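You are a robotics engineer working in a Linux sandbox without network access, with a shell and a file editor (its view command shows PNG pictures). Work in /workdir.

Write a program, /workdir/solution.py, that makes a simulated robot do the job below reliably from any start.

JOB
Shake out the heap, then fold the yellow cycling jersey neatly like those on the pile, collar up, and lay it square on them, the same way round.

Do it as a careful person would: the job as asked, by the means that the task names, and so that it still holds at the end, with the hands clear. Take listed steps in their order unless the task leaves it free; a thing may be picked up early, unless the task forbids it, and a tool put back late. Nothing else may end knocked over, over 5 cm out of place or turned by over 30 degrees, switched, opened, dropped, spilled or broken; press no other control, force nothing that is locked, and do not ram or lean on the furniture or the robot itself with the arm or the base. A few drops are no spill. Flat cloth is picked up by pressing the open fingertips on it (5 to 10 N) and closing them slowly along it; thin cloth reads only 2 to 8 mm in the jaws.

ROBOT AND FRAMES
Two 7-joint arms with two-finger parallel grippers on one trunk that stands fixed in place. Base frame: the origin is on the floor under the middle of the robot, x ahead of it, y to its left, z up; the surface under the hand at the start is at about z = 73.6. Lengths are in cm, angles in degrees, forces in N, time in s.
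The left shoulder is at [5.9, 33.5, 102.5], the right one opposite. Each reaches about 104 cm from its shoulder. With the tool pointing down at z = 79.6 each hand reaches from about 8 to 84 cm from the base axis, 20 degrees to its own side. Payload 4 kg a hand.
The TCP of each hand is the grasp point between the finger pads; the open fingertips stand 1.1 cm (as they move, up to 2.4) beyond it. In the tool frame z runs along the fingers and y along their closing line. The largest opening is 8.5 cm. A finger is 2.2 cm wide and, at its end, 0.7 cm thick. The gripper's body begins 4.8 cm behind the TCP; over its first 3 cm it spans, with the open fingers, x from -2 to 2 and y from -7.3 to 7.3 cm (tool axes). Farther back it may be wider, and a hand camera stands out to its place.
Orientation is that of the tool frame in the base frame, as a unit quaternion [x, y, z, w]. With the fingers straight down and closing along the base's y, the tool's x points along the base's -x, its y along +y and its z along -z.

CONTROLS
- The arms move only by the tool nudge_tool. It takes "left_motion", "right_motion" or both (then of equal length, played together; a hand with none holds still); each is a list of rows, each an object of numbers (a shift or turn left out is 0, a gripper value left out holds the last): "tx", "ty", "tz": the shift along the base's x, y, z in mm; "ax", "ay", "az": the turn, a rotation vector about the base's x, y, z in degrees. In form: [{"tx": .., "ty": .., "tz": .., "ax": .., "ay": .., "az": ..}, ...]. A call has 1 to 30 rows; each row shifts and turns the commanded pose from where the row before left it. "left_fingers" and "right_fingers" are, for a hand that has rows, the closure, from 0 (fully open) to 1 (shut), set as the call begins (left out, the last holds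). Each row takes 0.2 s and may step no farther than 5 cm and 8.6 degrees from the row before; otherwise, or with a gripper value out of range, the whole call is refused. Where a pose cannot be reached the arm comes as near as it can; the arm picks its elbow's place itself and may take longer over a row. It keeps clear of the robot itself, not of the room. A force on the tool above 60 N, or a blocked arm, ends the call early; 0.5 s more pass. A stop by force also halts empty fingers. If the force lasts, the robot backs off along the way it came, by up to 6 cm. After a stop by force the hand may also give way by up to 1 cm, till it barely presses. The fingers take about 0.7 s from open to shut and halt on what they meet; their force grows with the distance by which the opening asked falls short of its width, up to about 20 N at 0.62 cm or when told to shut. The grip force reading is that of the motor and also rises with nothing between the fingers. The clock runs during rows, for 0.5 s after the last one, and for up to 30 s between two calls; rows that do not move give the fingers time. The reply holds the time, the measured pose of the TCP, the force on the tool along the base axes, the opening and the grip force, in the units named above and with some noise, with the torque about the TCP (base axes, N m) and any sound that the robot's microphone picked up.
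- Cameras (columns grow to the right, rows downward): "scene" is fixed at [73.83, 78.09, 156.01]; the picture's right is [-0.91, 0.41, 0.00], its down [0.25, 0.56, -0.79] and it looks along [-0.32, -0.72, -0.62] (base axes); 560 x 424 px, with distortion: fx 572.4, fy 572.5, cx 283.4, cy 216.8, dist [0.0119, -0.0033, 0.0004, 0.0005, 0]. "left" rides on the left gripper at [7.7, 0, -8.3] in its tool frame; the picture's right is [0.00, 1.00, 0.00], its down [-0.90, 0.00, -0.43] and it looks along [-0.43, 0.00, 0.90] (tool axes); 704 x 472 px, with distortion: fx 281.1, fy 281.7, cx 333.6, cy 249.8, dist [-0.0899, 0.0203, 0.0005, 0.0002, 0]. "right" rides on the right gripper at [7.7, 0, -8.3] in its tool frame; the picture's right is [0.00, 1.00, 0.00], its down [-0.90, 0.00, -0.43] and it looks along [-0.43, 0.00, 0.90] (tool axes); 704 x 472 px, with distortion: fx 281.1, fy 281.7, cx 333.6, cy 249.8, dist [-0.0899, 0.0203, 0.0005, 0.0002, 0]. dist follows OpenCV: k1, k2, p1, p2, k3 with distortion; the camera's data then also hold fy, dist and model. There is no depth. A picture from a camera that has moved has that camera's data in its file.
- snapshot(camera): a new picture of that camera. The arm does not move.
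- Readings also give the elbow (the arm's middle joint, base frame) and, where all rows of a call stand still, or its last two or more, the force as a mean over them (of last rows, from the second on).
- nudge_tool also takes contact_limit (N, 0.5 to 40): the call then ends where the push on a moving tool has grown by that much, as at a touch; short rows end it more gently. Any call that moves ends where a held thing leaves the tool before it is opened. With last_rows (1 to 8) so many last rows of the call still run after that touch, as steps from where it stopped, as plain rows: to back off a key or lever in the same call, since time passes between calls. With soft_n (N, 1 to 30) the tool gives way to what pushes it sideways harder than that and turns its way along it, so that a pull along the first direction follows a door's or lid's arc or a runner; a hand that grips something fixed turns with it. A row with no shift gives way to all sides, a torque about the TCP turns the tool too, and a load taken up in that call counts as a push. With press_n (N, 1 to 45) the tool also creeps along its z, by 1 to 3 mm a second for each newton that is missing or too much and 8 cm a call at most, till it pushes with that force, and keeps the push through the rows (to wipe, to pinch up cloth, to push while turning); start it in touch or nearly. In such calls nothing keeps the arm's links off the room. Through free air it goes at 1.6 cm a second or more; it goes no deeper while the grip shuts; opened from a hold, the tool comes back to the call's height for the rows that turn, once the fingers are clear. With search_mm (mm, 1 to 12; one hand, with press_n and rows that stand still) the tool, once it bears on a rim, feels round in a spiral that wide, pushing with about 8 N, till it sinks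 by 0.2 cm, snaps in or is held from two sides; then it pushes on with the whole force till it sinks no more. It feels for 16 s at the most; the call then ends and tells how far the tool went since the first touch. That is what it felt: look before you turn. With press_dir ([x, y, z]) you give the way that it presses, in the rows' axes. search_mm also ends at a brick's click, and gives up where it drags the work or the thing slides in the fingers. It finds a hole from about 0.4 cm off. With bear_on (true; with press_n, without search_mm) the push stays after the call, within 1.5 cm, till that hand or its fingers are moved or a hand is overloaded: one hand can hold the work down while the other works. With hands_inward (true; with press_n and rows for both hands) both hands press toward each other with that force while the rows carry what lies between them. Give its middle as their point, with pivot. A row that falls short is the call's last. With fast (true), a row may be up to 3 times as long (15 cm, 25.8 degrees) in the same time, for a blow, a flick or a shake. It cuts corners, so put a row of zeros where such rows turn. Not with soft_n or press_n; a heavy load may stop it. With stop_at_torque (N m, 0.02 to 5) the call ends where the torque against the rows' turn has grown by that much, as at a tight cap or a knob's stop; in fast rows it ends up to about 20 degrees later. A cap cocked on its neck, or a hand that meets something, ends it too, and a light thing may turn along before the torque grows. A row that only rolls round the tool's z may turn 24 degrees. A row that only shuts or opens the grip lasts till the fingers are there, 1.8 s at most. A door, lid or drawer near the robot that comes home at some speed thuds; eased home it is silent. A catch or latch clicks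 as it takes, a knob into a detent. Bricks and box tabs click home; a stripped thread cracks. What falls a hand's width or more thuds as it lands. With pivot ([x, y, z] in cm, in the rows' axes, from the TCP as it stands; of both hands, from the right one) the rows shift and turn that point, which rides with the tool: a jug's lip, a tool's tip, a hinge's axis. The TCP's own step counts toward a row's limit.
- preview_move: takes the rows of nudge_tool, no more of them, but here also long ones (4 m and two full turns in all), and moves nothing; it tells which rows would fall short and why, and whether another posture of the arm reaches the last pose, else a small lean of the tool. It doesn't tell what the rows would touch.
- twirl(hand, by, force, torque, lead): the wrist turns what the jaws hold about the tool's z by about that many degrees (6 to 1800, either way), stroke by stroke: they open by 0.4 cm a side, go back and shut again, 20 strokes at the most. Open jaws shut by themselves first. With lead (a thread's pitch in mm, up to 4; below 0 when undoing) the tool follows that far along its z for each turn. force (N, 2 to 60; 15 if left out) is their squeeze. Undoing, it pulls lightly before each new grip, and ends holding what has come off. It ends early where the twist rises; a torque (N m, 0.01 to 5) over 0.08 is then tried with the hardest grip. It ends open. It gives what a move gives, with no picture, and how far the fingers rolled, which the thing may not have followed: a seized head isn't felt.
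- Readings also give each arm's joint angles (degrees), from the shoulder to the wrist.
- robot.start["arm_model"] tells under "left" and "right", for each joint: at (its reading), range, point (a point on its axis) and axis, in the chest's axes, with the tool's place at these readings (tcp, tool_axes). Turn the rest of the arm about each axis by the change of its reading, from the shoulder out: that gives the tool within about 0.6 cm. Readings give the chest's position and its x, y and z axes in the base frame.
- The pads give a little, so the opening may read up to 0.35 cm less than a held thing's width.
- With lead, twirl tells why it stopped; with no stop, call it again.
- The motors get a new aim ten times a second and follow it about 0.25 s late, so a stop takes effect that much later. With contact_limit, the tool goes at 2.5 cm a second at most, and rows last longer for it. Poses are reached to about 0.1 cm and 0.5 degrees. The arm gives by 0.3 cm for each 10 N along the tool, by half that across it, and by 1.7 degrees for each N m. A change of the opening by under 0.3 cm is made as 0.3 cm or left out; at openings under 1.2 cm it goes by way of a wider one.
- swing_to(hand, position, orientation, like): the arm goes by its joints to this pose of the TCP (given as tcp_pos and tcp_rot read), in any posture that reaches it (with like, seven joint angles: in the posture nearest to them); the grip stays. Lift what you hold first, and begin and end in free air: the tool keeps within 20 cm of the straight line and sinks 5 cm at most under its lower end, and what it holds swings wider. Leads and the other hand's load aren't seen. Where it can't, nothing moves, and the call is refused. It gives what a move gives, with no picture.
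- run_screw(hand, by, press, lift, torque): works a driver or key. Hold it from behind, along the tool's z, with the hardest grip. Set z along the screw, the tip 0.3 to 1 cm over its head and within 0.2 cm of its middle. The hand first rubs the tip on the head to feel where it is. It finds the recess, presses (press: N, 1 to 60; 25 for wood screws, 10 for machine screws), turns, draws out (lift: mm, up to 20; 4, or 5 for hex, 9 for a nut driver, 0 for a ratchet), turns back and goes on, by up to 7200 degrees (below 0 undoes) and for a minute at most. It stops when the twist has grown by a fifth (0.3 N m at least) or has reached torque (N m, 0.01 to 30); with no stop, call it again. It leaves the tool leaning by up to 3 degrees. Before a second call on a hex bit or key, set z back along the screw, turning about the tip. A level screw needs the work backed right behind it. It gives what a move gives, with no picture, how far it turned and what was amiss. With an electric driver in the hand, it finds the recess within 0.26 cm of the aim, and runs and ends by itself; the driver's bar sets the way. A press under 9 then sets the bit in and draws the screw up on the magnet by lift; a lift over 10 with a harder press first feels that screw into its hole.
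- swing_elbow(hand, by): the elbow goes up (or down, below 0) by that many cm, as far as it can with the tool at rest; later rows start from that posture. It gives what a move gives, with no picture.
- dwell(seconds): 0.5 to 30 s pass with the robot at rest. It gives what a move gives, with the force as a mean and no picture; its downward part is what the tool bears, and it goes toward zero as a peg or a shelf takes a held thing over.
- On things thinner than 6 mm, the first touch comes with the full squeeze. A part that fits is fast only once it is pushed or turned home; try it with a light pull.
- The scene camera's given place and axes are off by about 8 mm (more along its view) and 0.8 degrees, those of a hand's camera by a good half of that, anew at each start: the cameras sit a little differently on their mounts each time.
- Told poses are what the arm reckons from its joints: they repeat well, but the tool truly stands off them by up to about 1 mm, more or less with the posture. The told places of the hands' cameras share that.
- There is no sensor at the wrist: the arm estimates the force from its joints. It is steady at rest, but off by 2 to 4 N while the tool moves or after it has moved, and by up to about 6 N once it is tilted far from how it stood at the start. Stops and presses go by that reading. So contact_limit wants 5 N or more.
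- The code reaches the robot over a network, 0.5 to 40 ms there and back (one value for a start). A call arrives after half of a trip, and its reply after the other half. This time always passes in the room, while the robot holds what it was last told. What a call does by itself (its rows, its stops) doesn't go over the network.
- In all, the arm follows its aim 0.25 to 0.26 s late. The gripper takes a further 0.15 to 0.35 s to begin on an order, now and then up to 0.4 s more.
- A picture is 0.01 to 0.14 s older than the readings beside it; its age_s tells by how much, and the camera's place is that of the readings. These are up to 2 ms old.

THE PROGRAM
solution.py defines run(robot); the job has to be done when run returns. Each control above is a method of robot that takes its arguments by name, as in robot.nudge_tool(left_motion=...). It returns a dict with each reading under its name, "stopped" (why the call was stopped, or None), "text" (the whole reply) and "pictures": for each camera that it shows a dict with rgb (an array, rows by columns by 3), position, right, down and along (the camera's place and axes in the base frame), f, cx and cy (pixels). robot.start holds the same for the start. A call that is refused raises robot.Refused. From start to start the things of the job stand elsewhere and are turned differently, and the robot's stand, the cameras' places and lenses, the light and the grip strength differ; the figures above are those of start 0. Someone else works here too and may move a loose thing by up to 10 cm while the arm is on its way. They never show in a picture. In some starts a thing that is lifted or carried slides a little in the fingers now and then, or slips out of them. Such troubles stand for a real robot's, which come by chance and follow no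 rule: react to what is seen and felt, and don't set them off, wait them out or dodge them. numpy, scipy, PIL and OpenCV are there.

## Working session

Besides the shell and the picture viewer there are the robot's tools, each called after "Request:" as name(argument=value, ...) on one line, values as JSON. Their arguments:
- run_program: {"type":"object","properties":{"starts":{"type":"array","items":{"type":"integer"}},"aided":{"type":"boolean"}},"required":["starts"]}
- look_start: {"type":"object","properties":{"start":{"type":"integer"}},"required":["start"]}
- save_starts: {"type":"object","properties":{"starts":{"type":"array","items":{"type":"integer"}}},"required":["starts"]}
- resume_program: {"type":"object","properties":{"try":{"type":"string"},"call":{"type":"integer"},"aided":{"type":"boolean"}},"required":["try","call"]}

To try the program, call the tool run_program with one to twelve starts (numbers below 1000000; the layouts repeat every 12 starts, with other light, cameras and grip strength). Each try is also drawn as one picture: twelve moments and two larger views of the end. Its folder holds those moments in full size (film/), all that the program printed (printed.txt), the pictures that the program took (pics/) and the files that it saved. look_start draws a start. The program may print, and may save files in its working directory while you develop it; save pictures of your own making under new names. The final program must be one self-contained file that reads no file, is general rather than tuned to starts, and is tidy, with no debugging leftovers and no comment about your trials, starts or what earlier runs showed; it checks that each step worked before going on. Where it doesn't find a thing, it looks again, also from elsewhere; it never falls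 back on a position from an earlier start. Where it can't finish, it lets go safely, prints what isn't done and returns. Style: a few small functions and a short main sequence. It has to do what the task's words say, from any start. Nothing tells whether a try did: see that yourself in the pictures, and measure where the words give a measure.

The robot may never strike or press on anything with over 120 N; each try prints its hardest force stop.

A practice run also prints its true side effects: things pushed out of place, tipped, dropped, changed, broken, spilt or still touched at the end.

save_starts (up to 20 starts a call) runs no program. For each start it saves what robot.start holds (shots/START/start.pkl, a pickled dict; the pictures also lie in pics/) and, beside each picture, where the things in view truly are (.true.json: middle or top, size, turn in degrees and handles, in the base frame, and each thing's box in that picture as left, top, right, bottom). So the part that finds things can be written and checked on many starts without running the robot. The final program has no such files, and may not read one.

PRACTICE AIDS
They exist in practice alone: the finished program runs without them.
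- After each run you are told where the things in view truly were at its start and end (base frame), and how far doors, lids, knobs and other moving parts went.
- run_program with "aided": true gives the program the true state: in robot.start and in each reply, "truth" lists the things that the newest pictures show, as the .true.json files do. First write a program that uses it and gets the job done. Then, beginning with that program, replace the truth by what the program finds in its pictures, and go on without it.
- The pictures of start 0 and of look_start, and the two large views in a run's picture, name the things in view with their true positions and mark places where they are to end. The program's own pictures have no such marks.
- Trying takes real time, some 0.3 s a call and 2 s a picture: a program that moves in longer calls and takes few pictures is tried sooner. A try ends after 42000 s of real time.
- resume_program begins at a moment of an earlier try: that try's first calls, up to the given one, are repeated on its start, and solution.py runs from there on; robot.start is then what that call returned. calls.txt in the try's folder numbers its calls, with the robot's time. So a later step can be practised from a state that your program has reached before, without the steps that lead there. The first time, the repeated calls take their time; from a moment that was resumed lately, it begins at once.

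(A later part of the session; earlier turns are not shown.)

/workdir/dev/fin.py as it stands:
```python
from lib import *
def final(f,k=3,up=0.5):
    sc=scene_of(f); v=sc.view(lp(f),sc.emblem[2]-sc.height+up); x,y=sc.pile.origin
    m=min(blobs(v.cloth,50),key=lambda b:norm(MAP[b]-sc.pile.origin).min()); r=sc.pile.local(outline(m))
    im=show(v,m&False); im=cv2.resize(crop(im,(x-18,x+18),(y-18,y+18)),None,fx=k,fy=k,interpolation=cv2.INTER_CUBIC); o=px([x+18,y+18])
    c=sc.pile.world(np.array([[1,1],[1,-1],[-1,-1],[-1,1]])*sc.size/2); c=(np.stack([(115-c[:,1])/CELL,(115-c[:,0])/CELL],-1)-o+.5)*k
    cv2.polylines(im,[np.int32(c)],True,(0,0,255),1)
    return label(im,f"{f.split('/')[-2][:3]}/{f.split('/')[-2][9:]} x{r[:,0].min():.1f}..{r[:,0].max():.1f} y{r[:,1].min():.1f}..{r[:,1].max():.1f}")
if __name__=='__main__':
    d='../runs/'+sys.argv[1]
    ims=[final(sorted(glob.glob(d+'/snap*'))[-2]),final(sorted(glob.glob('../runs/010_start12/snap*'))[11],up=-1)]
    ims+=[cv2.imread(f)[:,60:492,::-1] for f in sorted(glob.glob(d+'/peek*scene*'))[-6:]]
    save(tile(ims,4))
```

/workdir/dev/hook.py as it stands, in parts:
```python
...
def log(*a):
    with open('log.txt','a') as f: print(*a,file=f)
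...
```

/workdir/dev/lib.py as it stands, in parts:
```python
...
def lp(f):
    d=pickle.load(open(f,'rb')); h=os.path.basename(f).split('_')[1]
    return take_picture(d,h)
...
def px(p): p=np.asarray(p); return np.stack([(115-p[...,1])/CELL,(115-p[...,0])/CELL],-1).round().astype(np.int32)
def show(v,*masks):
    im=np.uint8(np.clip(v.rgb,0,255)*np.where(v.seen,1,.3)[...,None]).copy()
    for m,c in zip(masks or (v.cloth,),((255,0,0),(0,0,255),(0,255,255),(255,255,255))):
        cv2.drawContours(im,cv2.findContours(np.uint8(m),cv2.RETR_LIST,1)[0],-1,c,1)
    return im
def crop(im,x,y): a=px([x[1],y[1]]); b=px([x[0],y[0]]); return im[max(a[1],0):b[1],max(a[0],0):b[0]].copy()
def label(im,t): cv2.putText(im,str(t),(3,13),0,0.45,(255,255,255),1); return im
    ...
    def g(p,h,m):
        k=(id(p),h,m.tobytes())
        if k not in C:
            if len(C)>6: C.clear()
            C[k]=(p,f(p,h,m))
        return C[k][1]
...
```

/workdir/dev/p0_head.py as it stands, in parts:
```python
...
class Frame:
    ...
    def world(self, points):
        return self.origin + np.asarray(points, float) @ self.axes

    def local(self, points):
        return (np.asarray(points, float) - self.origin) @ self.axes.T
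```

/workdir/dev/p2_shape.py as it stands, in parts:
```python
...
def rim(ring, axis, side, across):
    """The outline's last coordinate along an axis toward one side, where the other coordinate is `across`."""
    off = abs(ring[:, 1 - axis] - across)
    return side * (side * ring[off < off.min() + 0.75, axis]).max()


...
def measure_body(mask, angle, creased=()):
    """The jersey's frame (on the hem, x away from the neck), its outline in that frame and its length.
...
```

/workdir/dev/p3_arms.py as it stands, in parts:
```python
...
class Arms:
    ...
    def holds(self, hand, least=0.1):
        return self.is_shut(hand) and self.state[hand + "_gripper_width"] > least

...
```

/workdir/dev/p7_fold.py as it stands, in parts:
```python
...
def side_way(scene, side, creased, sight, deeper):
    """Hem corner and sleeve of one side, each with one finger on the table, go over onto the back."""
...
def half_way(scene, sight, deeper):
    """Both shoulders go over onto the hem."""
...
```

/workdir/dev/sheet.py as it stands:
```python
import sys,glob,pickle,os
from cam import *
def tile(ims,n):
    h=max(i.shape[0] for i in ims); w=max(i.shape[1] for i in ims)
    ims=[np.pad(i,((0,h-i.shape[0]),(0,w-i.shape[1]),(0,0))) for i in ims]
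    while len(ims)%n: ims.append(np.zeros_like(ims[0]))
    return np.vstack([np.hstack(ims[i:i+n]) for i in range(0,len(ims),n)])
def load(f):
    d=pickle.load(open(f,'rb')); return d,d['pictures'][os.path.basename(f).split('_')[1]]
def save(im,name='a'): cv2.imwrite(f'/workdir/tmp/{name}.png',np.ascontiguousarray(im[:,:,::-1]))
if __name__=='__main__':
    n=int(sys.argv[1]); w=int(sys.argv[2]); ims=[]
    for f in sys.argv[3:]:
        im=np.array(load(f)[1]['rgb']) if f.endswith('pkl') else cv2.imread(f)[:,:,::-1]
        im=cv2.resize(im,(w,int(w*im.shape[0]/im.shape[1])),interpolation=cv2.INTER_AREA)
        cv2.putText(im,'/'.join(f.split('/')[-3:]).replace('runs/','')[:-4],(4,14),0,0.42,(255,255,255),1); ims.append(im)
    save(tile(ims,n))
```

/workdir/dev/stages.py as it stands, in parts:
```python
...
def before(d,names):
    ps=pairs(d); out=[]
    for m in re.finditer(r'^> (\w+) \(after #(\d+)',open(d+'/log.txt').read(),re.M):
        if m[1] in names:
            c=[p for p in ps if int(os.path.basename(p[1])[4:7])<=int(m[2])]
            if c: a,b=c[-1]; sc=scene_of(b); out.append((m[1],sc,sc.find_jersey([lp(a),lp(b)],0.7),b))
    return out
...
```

View /workdir/tmp/a.png

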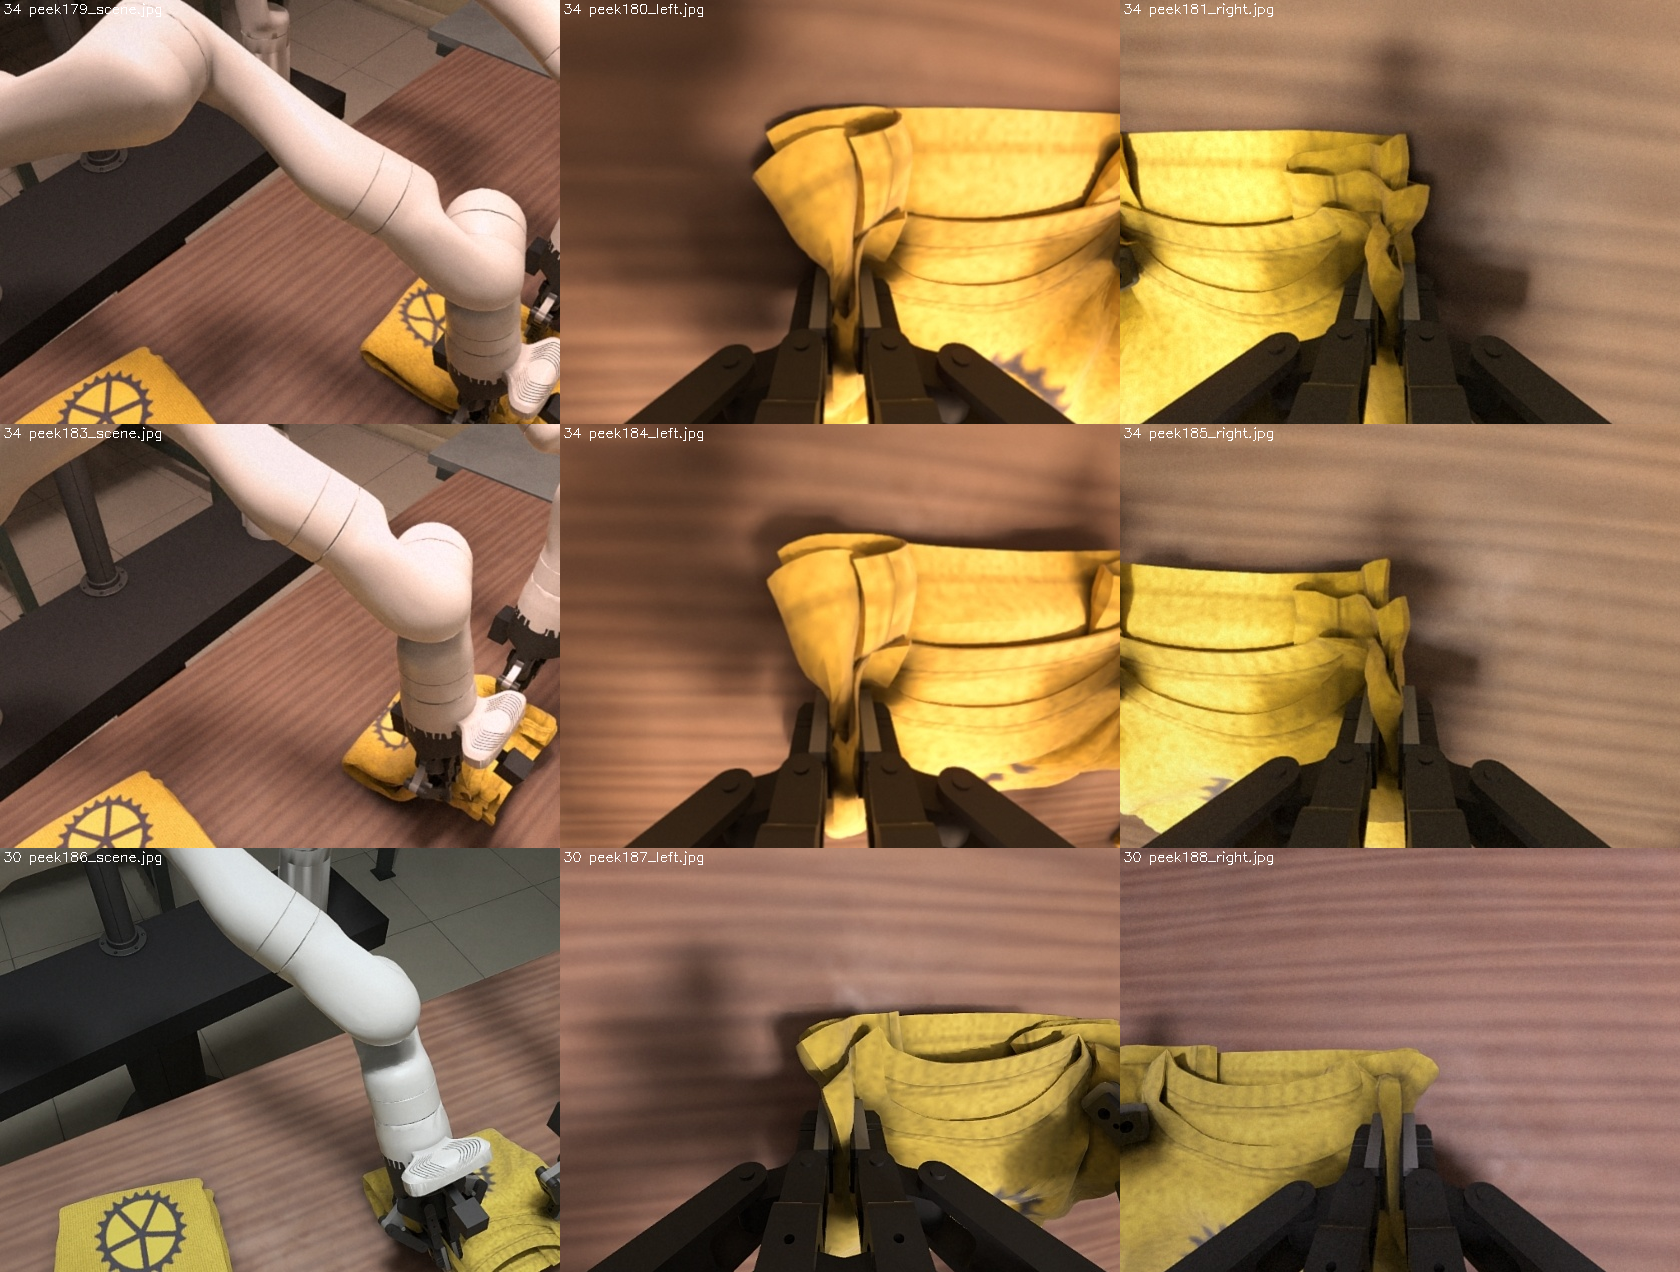

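```bash
cd /workdir/dev; cat > t24.py <<'EOF'
from lib import *
import re
ims=[]
for run in sys.argv[1:]:
  for d in sorted(glob.glob(f'../runs/{run}_start*')):
    t=open(d+'/log.txt').read()
    ms=list(re.finditer(r'> left_behind \(after #(\d+)\)\n.*\n *= left_behind (.*)',t))[:2]
    for m in ms:
        n=int(m[1])+1; f=glob.glob(f'{d}/snap{n:03d}*')[0]; p=lp(f)
        pk=[x for x in sorted(glob.glob(f'{d}/peek*_{p.hand}.jpg')) if int(os.path.basename(x)[4:7])<n][-2]
        a=cv2.imread(pk)[:,:,::-1]
        im=p.rgb.copy(); g=a.astype(float); mk=np.uint8((g[...,1]-g[...,2])>0.55*g[...,1])
        mk=cv2.morphologyEx(mk&(g[...,1]>70),cv2.MORPH_OPEN,np.ones((9,9)))
        cv2.drawContours(im,cv2.findContours(mk,cv2.RETR_EXTERNAL,1)[0],-1,(0,0,255),2)
        ims.append(label(cv2.resize(im[20:340,120:560],(220,160),interpolation=cv2.INTER_AREA),f'{run} {d[-2:]} {p.hand[0]} {m[2]}'))
save(tile(ims,8))
EOF
python3 t24.py 016 017 018 019
```

```text
(no output)
```

View /workdir/tmp/a.png

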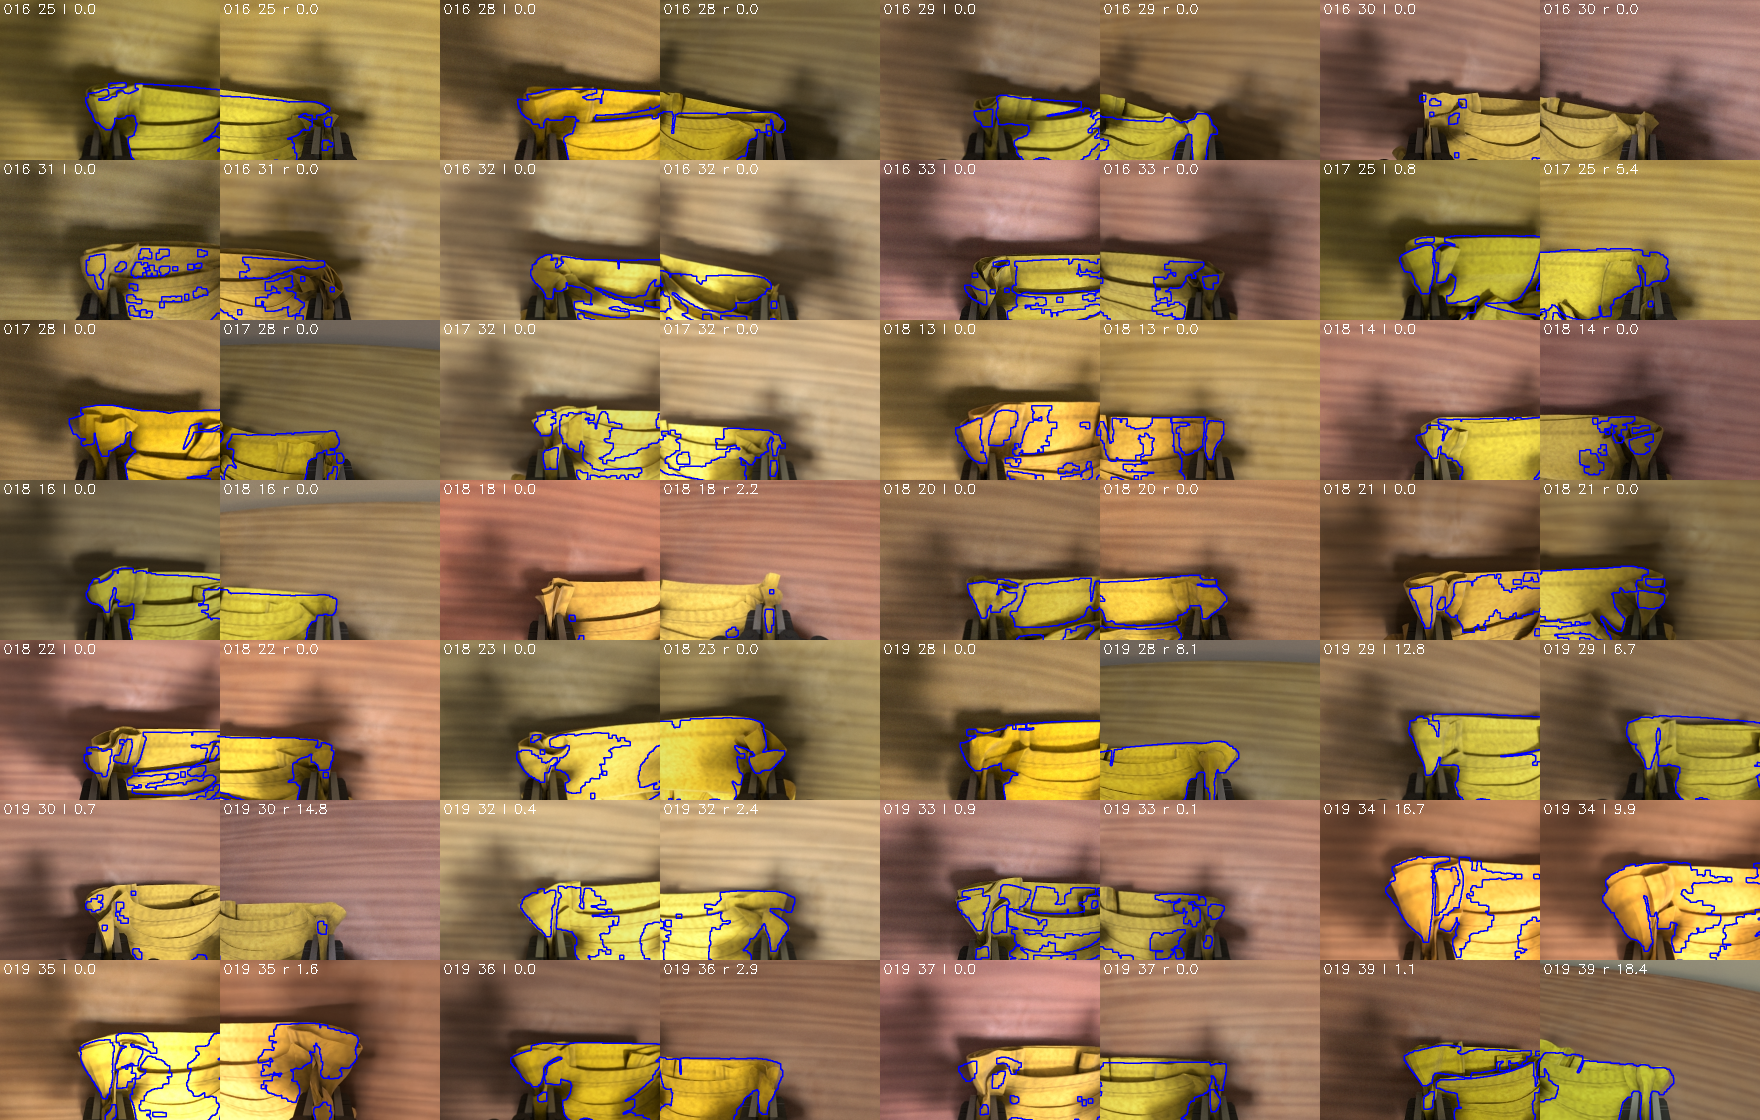

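```bash
cd /workdir/dev; cat ends.py; python3 ends.py 019 28 32 33 35 36 37
```

```text
"""ends.py RUN [starts]: final top view and film end for each start"""
from lib import *
from fin import final
run=sys.argv[1]; ds=sorted(glob.glob(f'../runs/{run}_start*'),key=lambda d:int(d.split('start')[1])); ims=[]; S=int(os.environ.get('S',400))
if len(sys.argv)>2: ds=[d for d in ds if d.split('start')[1] in sys.argv[2:]]
for d in ds:
    f=sorted(glob.glob(d+'/snap*'))[-1]; sc=scene_of(f); T=pickle.load(open(f,'rb')).get('truth') or []
    t=[t for t in T if 'neck' in t]; p=sorted([x for x in T if x['name'].startswith('folded')],key=lambda x:-x['centre'][2])
    if t:
        t=t[0]; fr=Frame(p[0]['centre'][:2],p[0]['yaw']+90) if p else sc.pile
        print(d[-7:],'corners',fr.local(np.array(t['corners'])[:,:2]).round(1).tolist(),'neck',fr.local(t['neck'][:2]).round(1),'top',round(t['top_z']-sc.height-4.2,1),t['lies_open'])
    ims.append(cv2.resize(final(f,up=1.5),(S,S),interpolation=cv2.INTER_AREA))
    im=cv2.imread(sorted(glob.glob(d+'/film/*'))[-1])[:,:,::-1]; r,g,b=np.moveaxis(im.astype(float),-1,0)
    m=ndimage.binary_opening((g-b>0.55*g)&(g>0.72*r)&(g>60),iterations=3); l,n=ndimage.label(m); c=ndimage.center_of_mass(l==np.argmax(np.bincount(l.ravel())[1:])+1) if n else (200,320)
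    ims.append(cv2.resize(cv2.getRectSubPix(np.ascontiguousarray(im),(230,230),(c[1],c[0])),(S,S),interpolation=cv2.INTER_CUBIC))
save(tile(ims,int(os.environ.get('C',4))))
start28 corners [[-10.2, -12.4], [9.6, -10.7], [10.8, 9.3], [-11.1, 10.1]] neck [ 9.3 -2.4] top 4.5 0.28
start32 corners [[-11.6, 9.0], [-10.7, -12.5], [9.6, -11.9], [10.8, 9.4]] neck [ 9.  -0.6] top 4.3 0.29
start33 corners [[-11.8, -10.4], [9.5, -9.9], [11.3, 9.7], [-11.3, 9.8]] neck [ 9.2 -0. ] top 4.4 0.27
start35 corners [[-11.7, 10.1], [-11.4, -11.4], [11.2, -10.0], [11.0, 9.8]] neck [8.8 0.6] top 3.9 0.28
start36 corners [[-11.3, 9.7], [-11.9, -9.5], [10.2, -9.2], [10.8, 9.0]] neck [ 8.7 -0.5] top 3.9 0.26
start37 corners [[-11.7, -10.3], [10.3, -9.8], [10.9, 9.8], [-11.1, 11.1]] neck [9.2 0.4] top 3.3 0.28
```

View /workdir/tmp/a.png

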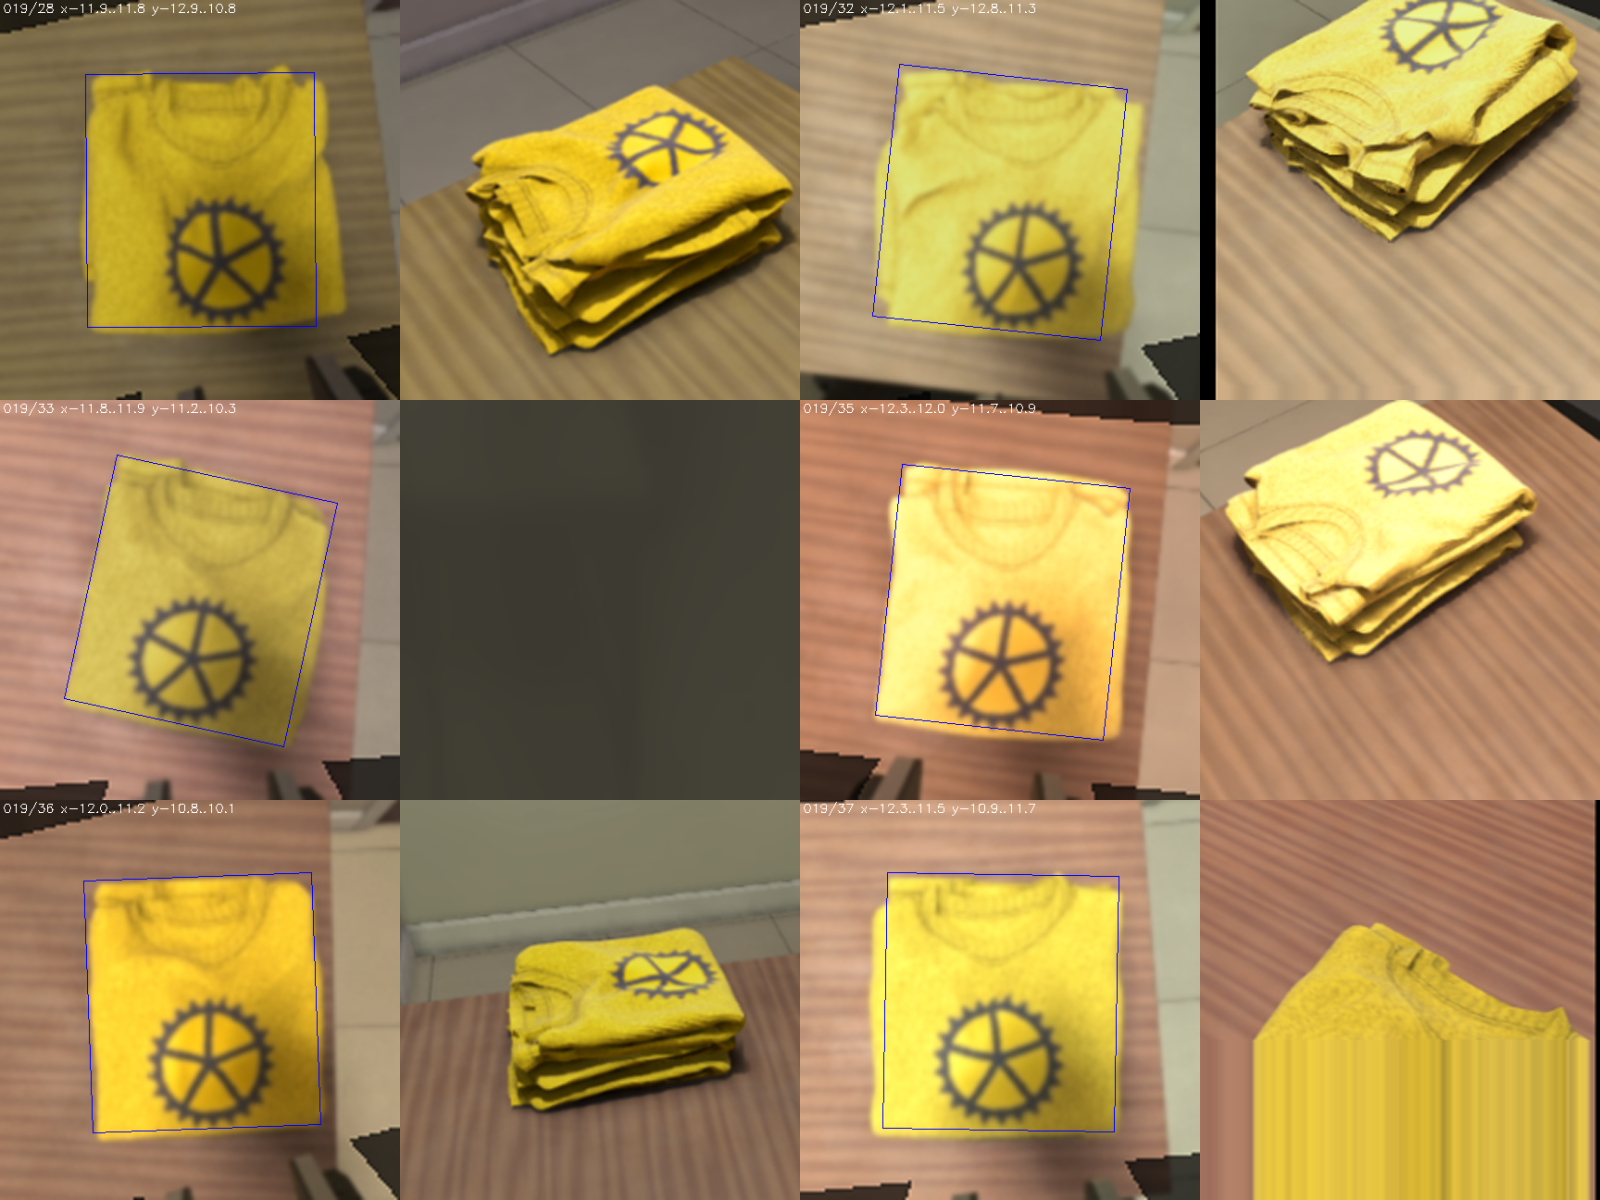

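```bash
cd /workdir/dev; cat > t25.py <<'EOF'
"""strip before the half fold with axis and grips; packet outline after"""
from lib import *
import lib,re
from stages import before
ims=[]
for a in sys.argv[2:]:
    d=f'../runs/{sys.argv[1]}_start{a}'; t=open(d+'/log.txt').read(); lib.VAR=eval(re.search(r'VAR (.*)',t)[1])
    B=before(d,['fold_in_half','packet_errors']); (n,sc,si,f),(n2,sc2,si2,f2)=B[:2]
    body,ring,L=measure_body(si.mask,sc.edge.angle,(1,-1)); w=half_way(sc,si,0)
    T=[[x for x in pickle.load(open(g,'rb')).get('truth') or [] if 'neck' in x][0] for g in (f,f2)]
    v=min(si.views,key=lambda v:np.nan_to_num(v.rgb[si.mask&v.seen].mean())+1000*(~v.seen[si.mask]).mean())
    im=show(v,si2.mask); cv2.line(im,*map(tuple,px(body.world([[0,0],[-L,0]])).tolist()),(0,0,255))
    for h,x in w.holds.items():
        for p in (x.at,x.path[-1][0]): cv2.circle(im,tuple(px(p[:2]).tolist()),2,(0,0,0),-1)
    x,y=body.world([-L/2,0]); ims.append(label(cv2.resize(crop(im,(x-29,x+29),(y-18,y+18)),None,fx=2.2,fy=2.2,interpolation=cv2.INTER_CUBIC),a))
    print(a,'L',round(L,1),'size',sc.size.round(1),'neck before',body.local(T[0]['neck'][:2]).round(1),'after',body.local(T[1]['neck'][:2]).round(1),'emblem',body.local(si2.emblem).round(1),'hem',body.local(np.array(T[0]['own_corners'])[:2,:2]).round(1).tolist(),body.local(np.array(T[1]['own_corners'])[:2,:2]).round(1).tolist())
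    print('   sides',[[round(rim(ring,1,s,-k*L),1) for k in (.05,.3,.5,.7,.88)] for s in (1,-1)])
save(tile(ims,5))
EOF
python3 t25.py 019 28 29 30 32 33 34 35 36 37 39 | sed 's/np.float64(\([-0-9.]*\))/\1/g'
```

```text
28 L 48.1 size [22.9 20.8] neck before [-46.9  -0.3] after [-2.2 -0.1] emblem [-16.6  -0.9] hem [[-0.3, 4.6], [-0.8, -4.4]] [[-0.4, 5.1], [-0.3, -3.4]]
   sides [[10.5, 11.3, 11.6, 11.2, 11.0], [-10.2, -10.3, -10.3, -10.5, -10.6]]
29 L 48.1 size [23.  20.9] neck before [-47.   0.] after [-1.7  0.2] emblem [-15.4  -1.1] hem [[-0.6, 5.2], [-2.1, -7.2]] [[0.5, 6.7], [1.7, -5.5]]
   sides [[10.5, 10.8, 10.9, 10.9, 10.9], [-10.2, -10.8, -10.8, -10.9, -10.9]]
30 L 47.7 size [22.8 20.6] neck before [-46.9   0.2] after [-1.7 -0.1] emblem [-16.    0.5] hem [[0.1, 3.3], [-1.2, -2.8]] [[0.3, 3.8], [-1.1, -3.1]]
   sides [[9.6, 10.3, 10.3, 9.9, 10.1], [-9.9, -10.3, -10.4, -10.2, -10.3]]
32 L 48.0 size [22.8 20.6] neck before [-47.   -0.1] after [-1.1 -0.2] emblem [-15.7  -1.8] hem [[0.4, 4.5], [-1.5, -4.7]] [[1.0, 5.1], [0.1, -3.5]]
   sides [[10.2, 10.6, 10.7, 10.6, 10.3], [-10.7, -10.9, -10.8, -10.9, -11.1]]
33 L 47.7 size [22.5 20.3] neck before [-46.7   0.3] after [-2.1  0.3] emblem [-16.5   0.7] hem [[0.8, 4.4], [-0.8, -2.7]] [[0.6, 4.1], [-0.8, -2.7]]
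   sides [[10.2, 10.3, 10.5, 10.4, 10.5], [-9.4, -9.3, -9.4, -9.5, -9.6]]
34 L 48.4 size [22.9 20.7] neck before [-46.7  -0. ] after [-3.6 -0.3] emblem [-18.   -0.3] hem [[0.6, 6.6], [-1.5, -6.0]] [[0.3, 5.9], [-1.2, -6.0]]
   sides [[10.5, 11.0, 10.8, 10.8, 10.3], [-10.4, -10.5, -10.5, -10.7, -10.9]]
35 L 48.5 size [22.8 20.7] neck before [-47.2   0.1] after [-3.1  0.1] emblem [-17.4  -0.6] hem [[-0.1, 5.8], [-0.3, -5.4]] [[-0.5, 5.6], [-0.5, -5.4]]
   sides [[10.2, 10.5, 10.5, 10.4, 10.4], [-10.9, -11.1, -11.0, -11.2, -11.1]]
36 L 47.9 size [22.7 20.5] neck before [-47.   0.] after [-2.9 -0.7] emblem [-16.5  -0.6] hem [[0.1, 3.1], [-1.9, -4.1]] [[-0.1, 3.6], [-1.3, -2.5]]
   sides [[8.9, 9.4, 9.7, 9.5, 9.6], [-9.8, -10.2, -10.2, -10.3, -10.4]]
37 L 48.5 size [23.  20.8] neck before [-47.5   0.3] after [-2.8  0. ] emblem [-16.9  -0.4] hem [[-0.6, 3.4], [-1.0, -2.8]] [[-1.1, 3.7], [-1.3, -1.7]]
   sides [[9.7, 10.1, 10.0, 10.4, 11.0], [-10.1, -10.4, -10.6, -10.7, -10.9]]
39 L 48.4 size [23.1 20.8] neck before [-47.2  -0.2] after [-2.1 -0.1] emblem [-16.7  -0.3] hem [[0.1, 2.3], [-2.2, -1.3]] [[0.3, 2.7], [-1.7, -1.1]]
   sides [[8.5, 9.1, 9.2, 8.9, 8.7], [-9.7, -10.1, -9.9, -9.8, -10.0]]
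```

View /workdir/tmp/a.png

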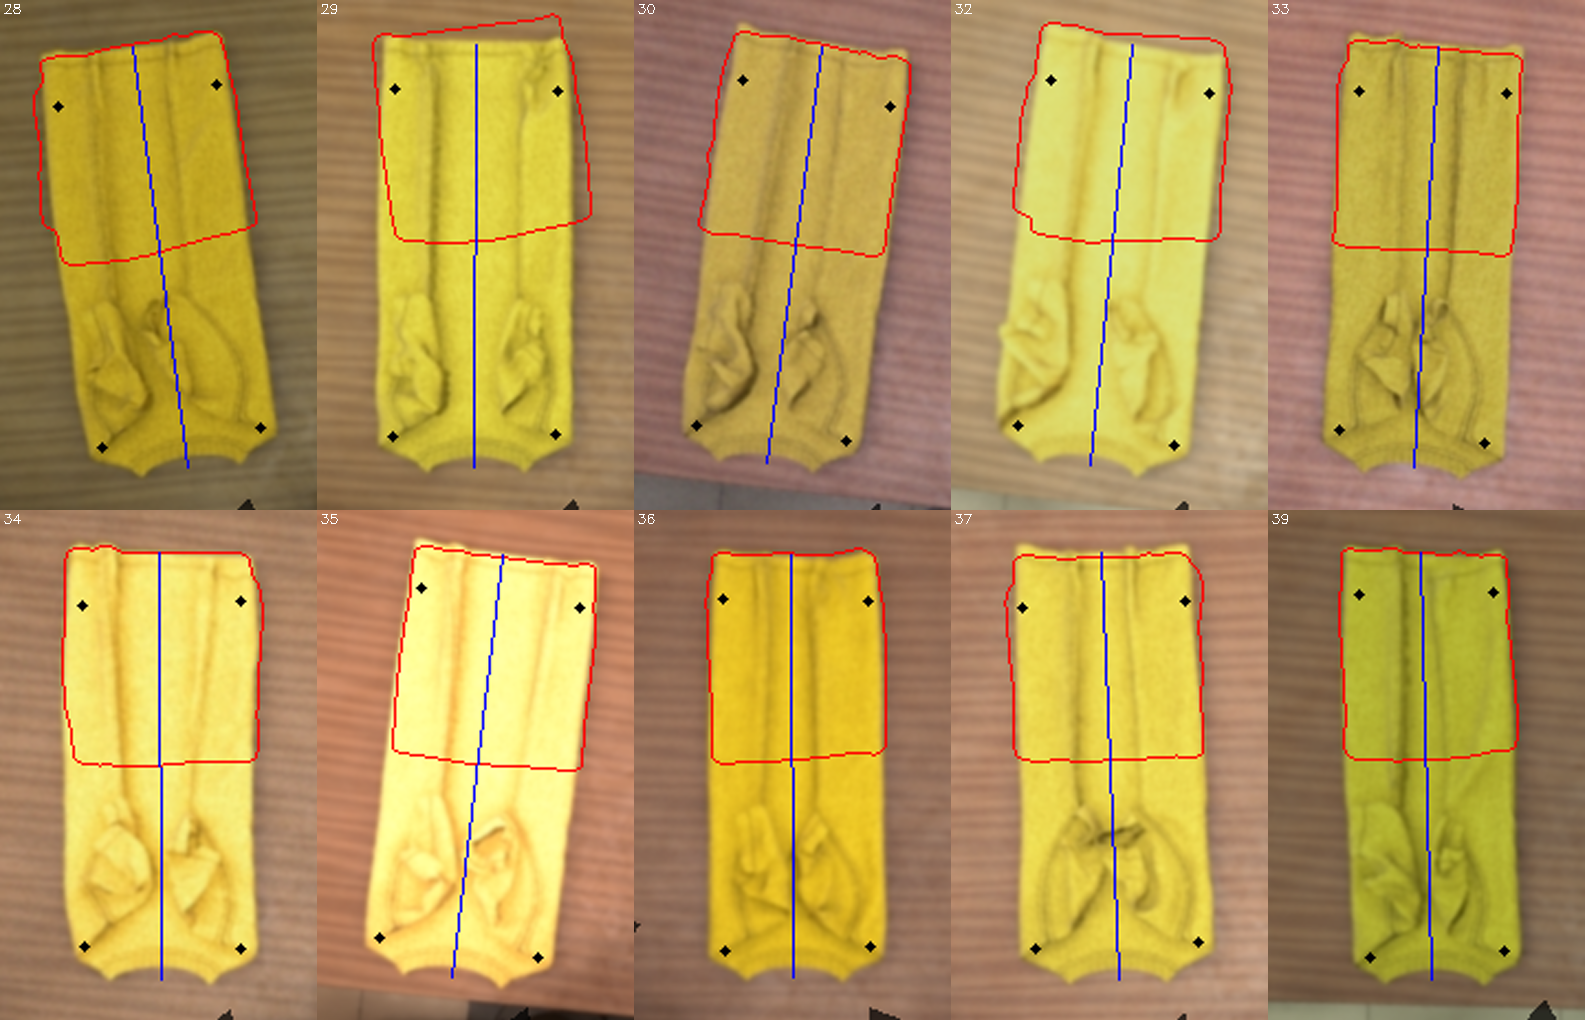

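```bash
cd /workdir/dev; cat > t26.py <<'EOF'
"""spread state with truth sleeve ends, then after each side fold"""
from lib import *
import lib,re
from stages import before
ims=[]
for a in sys.argv[2:]:
    d=f'../runs/{sys.argv[1]}_start{a}'; t=open(d+'/log.txt').read(); lib.VAR=eval(re.search(r'VAR (.*)',t)[1])
    B=before(d,['side_way','fold_in_half'])[:3]; n,sc,si,f=B[0]
    body,ring,L=measure_body(si.mask,sc.edge.angle,())
    T=[[x for x in pickle.load(open(g[3],'rb')).get('truth') or [] if 'neck' in x][0] for g in B]
    v=min(si.views,key=lambda v:np.nan_to_num(v.rgb[si.mask&v.seen].mean())+1000*(~v.seen[si.mask]).mean())
    im=show(v,si.mask&False)
    for s in (1,-1):
        for h,x in side_way(sc,s,[],si,0).holds.items(): cv2.circle(im,tuple(px(x.at[:2]).tolist()),2,(0,0,0),-1)
    for p in T[0]['own_corners'][2:]: cv2.circle(im,tuple(px(p[:2]).tolist()),2,(255,0,0),-1)
    x,y=body.world([-L/2,0]); ims.append(label(cv2.resize(crop(im,(x-29,x+29),(y-26,y+26)),None,fx=1.6,fy=1.6,interpolation=cv2.INTER_CUBIC),a))
    print(a,*[np.c_[body.local(np.array(t['own_corners'])[2:,:2]),np.array(t['own_corners'])[2:,2]-sc.height].round(1).tolist() for t in (T[0],T[-1])],'top',[round(t['top_z']-sc.height,1).item() for t in T],T[0]['lies_open'])
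save(tile(ims,5))
EOF
python3 t26.py 019 28 29 30 32 33 34 35 36 37 39
```

```text
28 [[-33.9, -20.0, 0.2], [-36.0, 15.7, 0.2]] [[-32.8, -1.1, 1.6], [-36.5, 8.9, 1.1]] top [3.2, 3.6, 3.5] 0.92
29 [[-35.7, -17.5, 0.1], [-35.4, 15.4, 0.1]] [[-35.8, -8.0, 1.5], [-36.4, 8.3, 1.0]] top [3.4, 3.9, 3.9] 0.91
30 [[-34.8, -18.6, 0.2], [-32.5, 15.1, 0.2]] [[-35.1, -4.2, 2.1], [-36.0, 9.7, 1.4]] top [3.8, 4.9, 4.8] 0.91
32 [[-33.0, -15.9, 0.1], [-31.0, 15.8, 0.1]] [[-32.5, -6.3, 1.7], [-33.8, 10.9, 2.4]] top [3.8, 3.8, 3.8] 0.89
33 [[-34.7, -17.3, 0.3], [-35.3, 16.1, 0.1]] [[-33.9, -2.9, 1.8], [-34.6, 6.6, 1.9]] top [3.6, 3.7, 4.5] 0.95
34 [[-34.5, -15.7, 0.1], [-31.4, 20.5, 0.7]] [[-34.4, -6.8, 1.8], [-31.1, 3.3, 3.2]] top [3.8, 3.6, 4.6] 0.89
35 [[-34.7, -17.1, 0.1], [-34.5, 17.8, 0.1]] [[-34.4, -2.9, 3.2], [-34.6, 6.0, 2.6]] top [3.8, 3.8, 3.4] 0.92
36 [[-33.9, -17.3, 0.1], [-36.4, 15.2, 0.1]] [[-33.4, -3.4, 1.4], [-36.9, 6.9, 1.9]] top [3.8, 3.3, 4.7] 0.92
37 [[-34.2, -18.8, 0.1], [-33.1, 16.6, 0.1]] [[-33.7, -2.9, 2.1], [-31.9, 6.1, 1.9]] top [3.4, 4.1, 4.3] 0.92
39 [[-33.6, -18.7, 0.1], [-33.1, 16.2, 0.1]] [[-33.8, -4.2, 1.1], [-36.2, 7.0, 1.8]] top [3.7, 3.9, 3.9] 0.92
```

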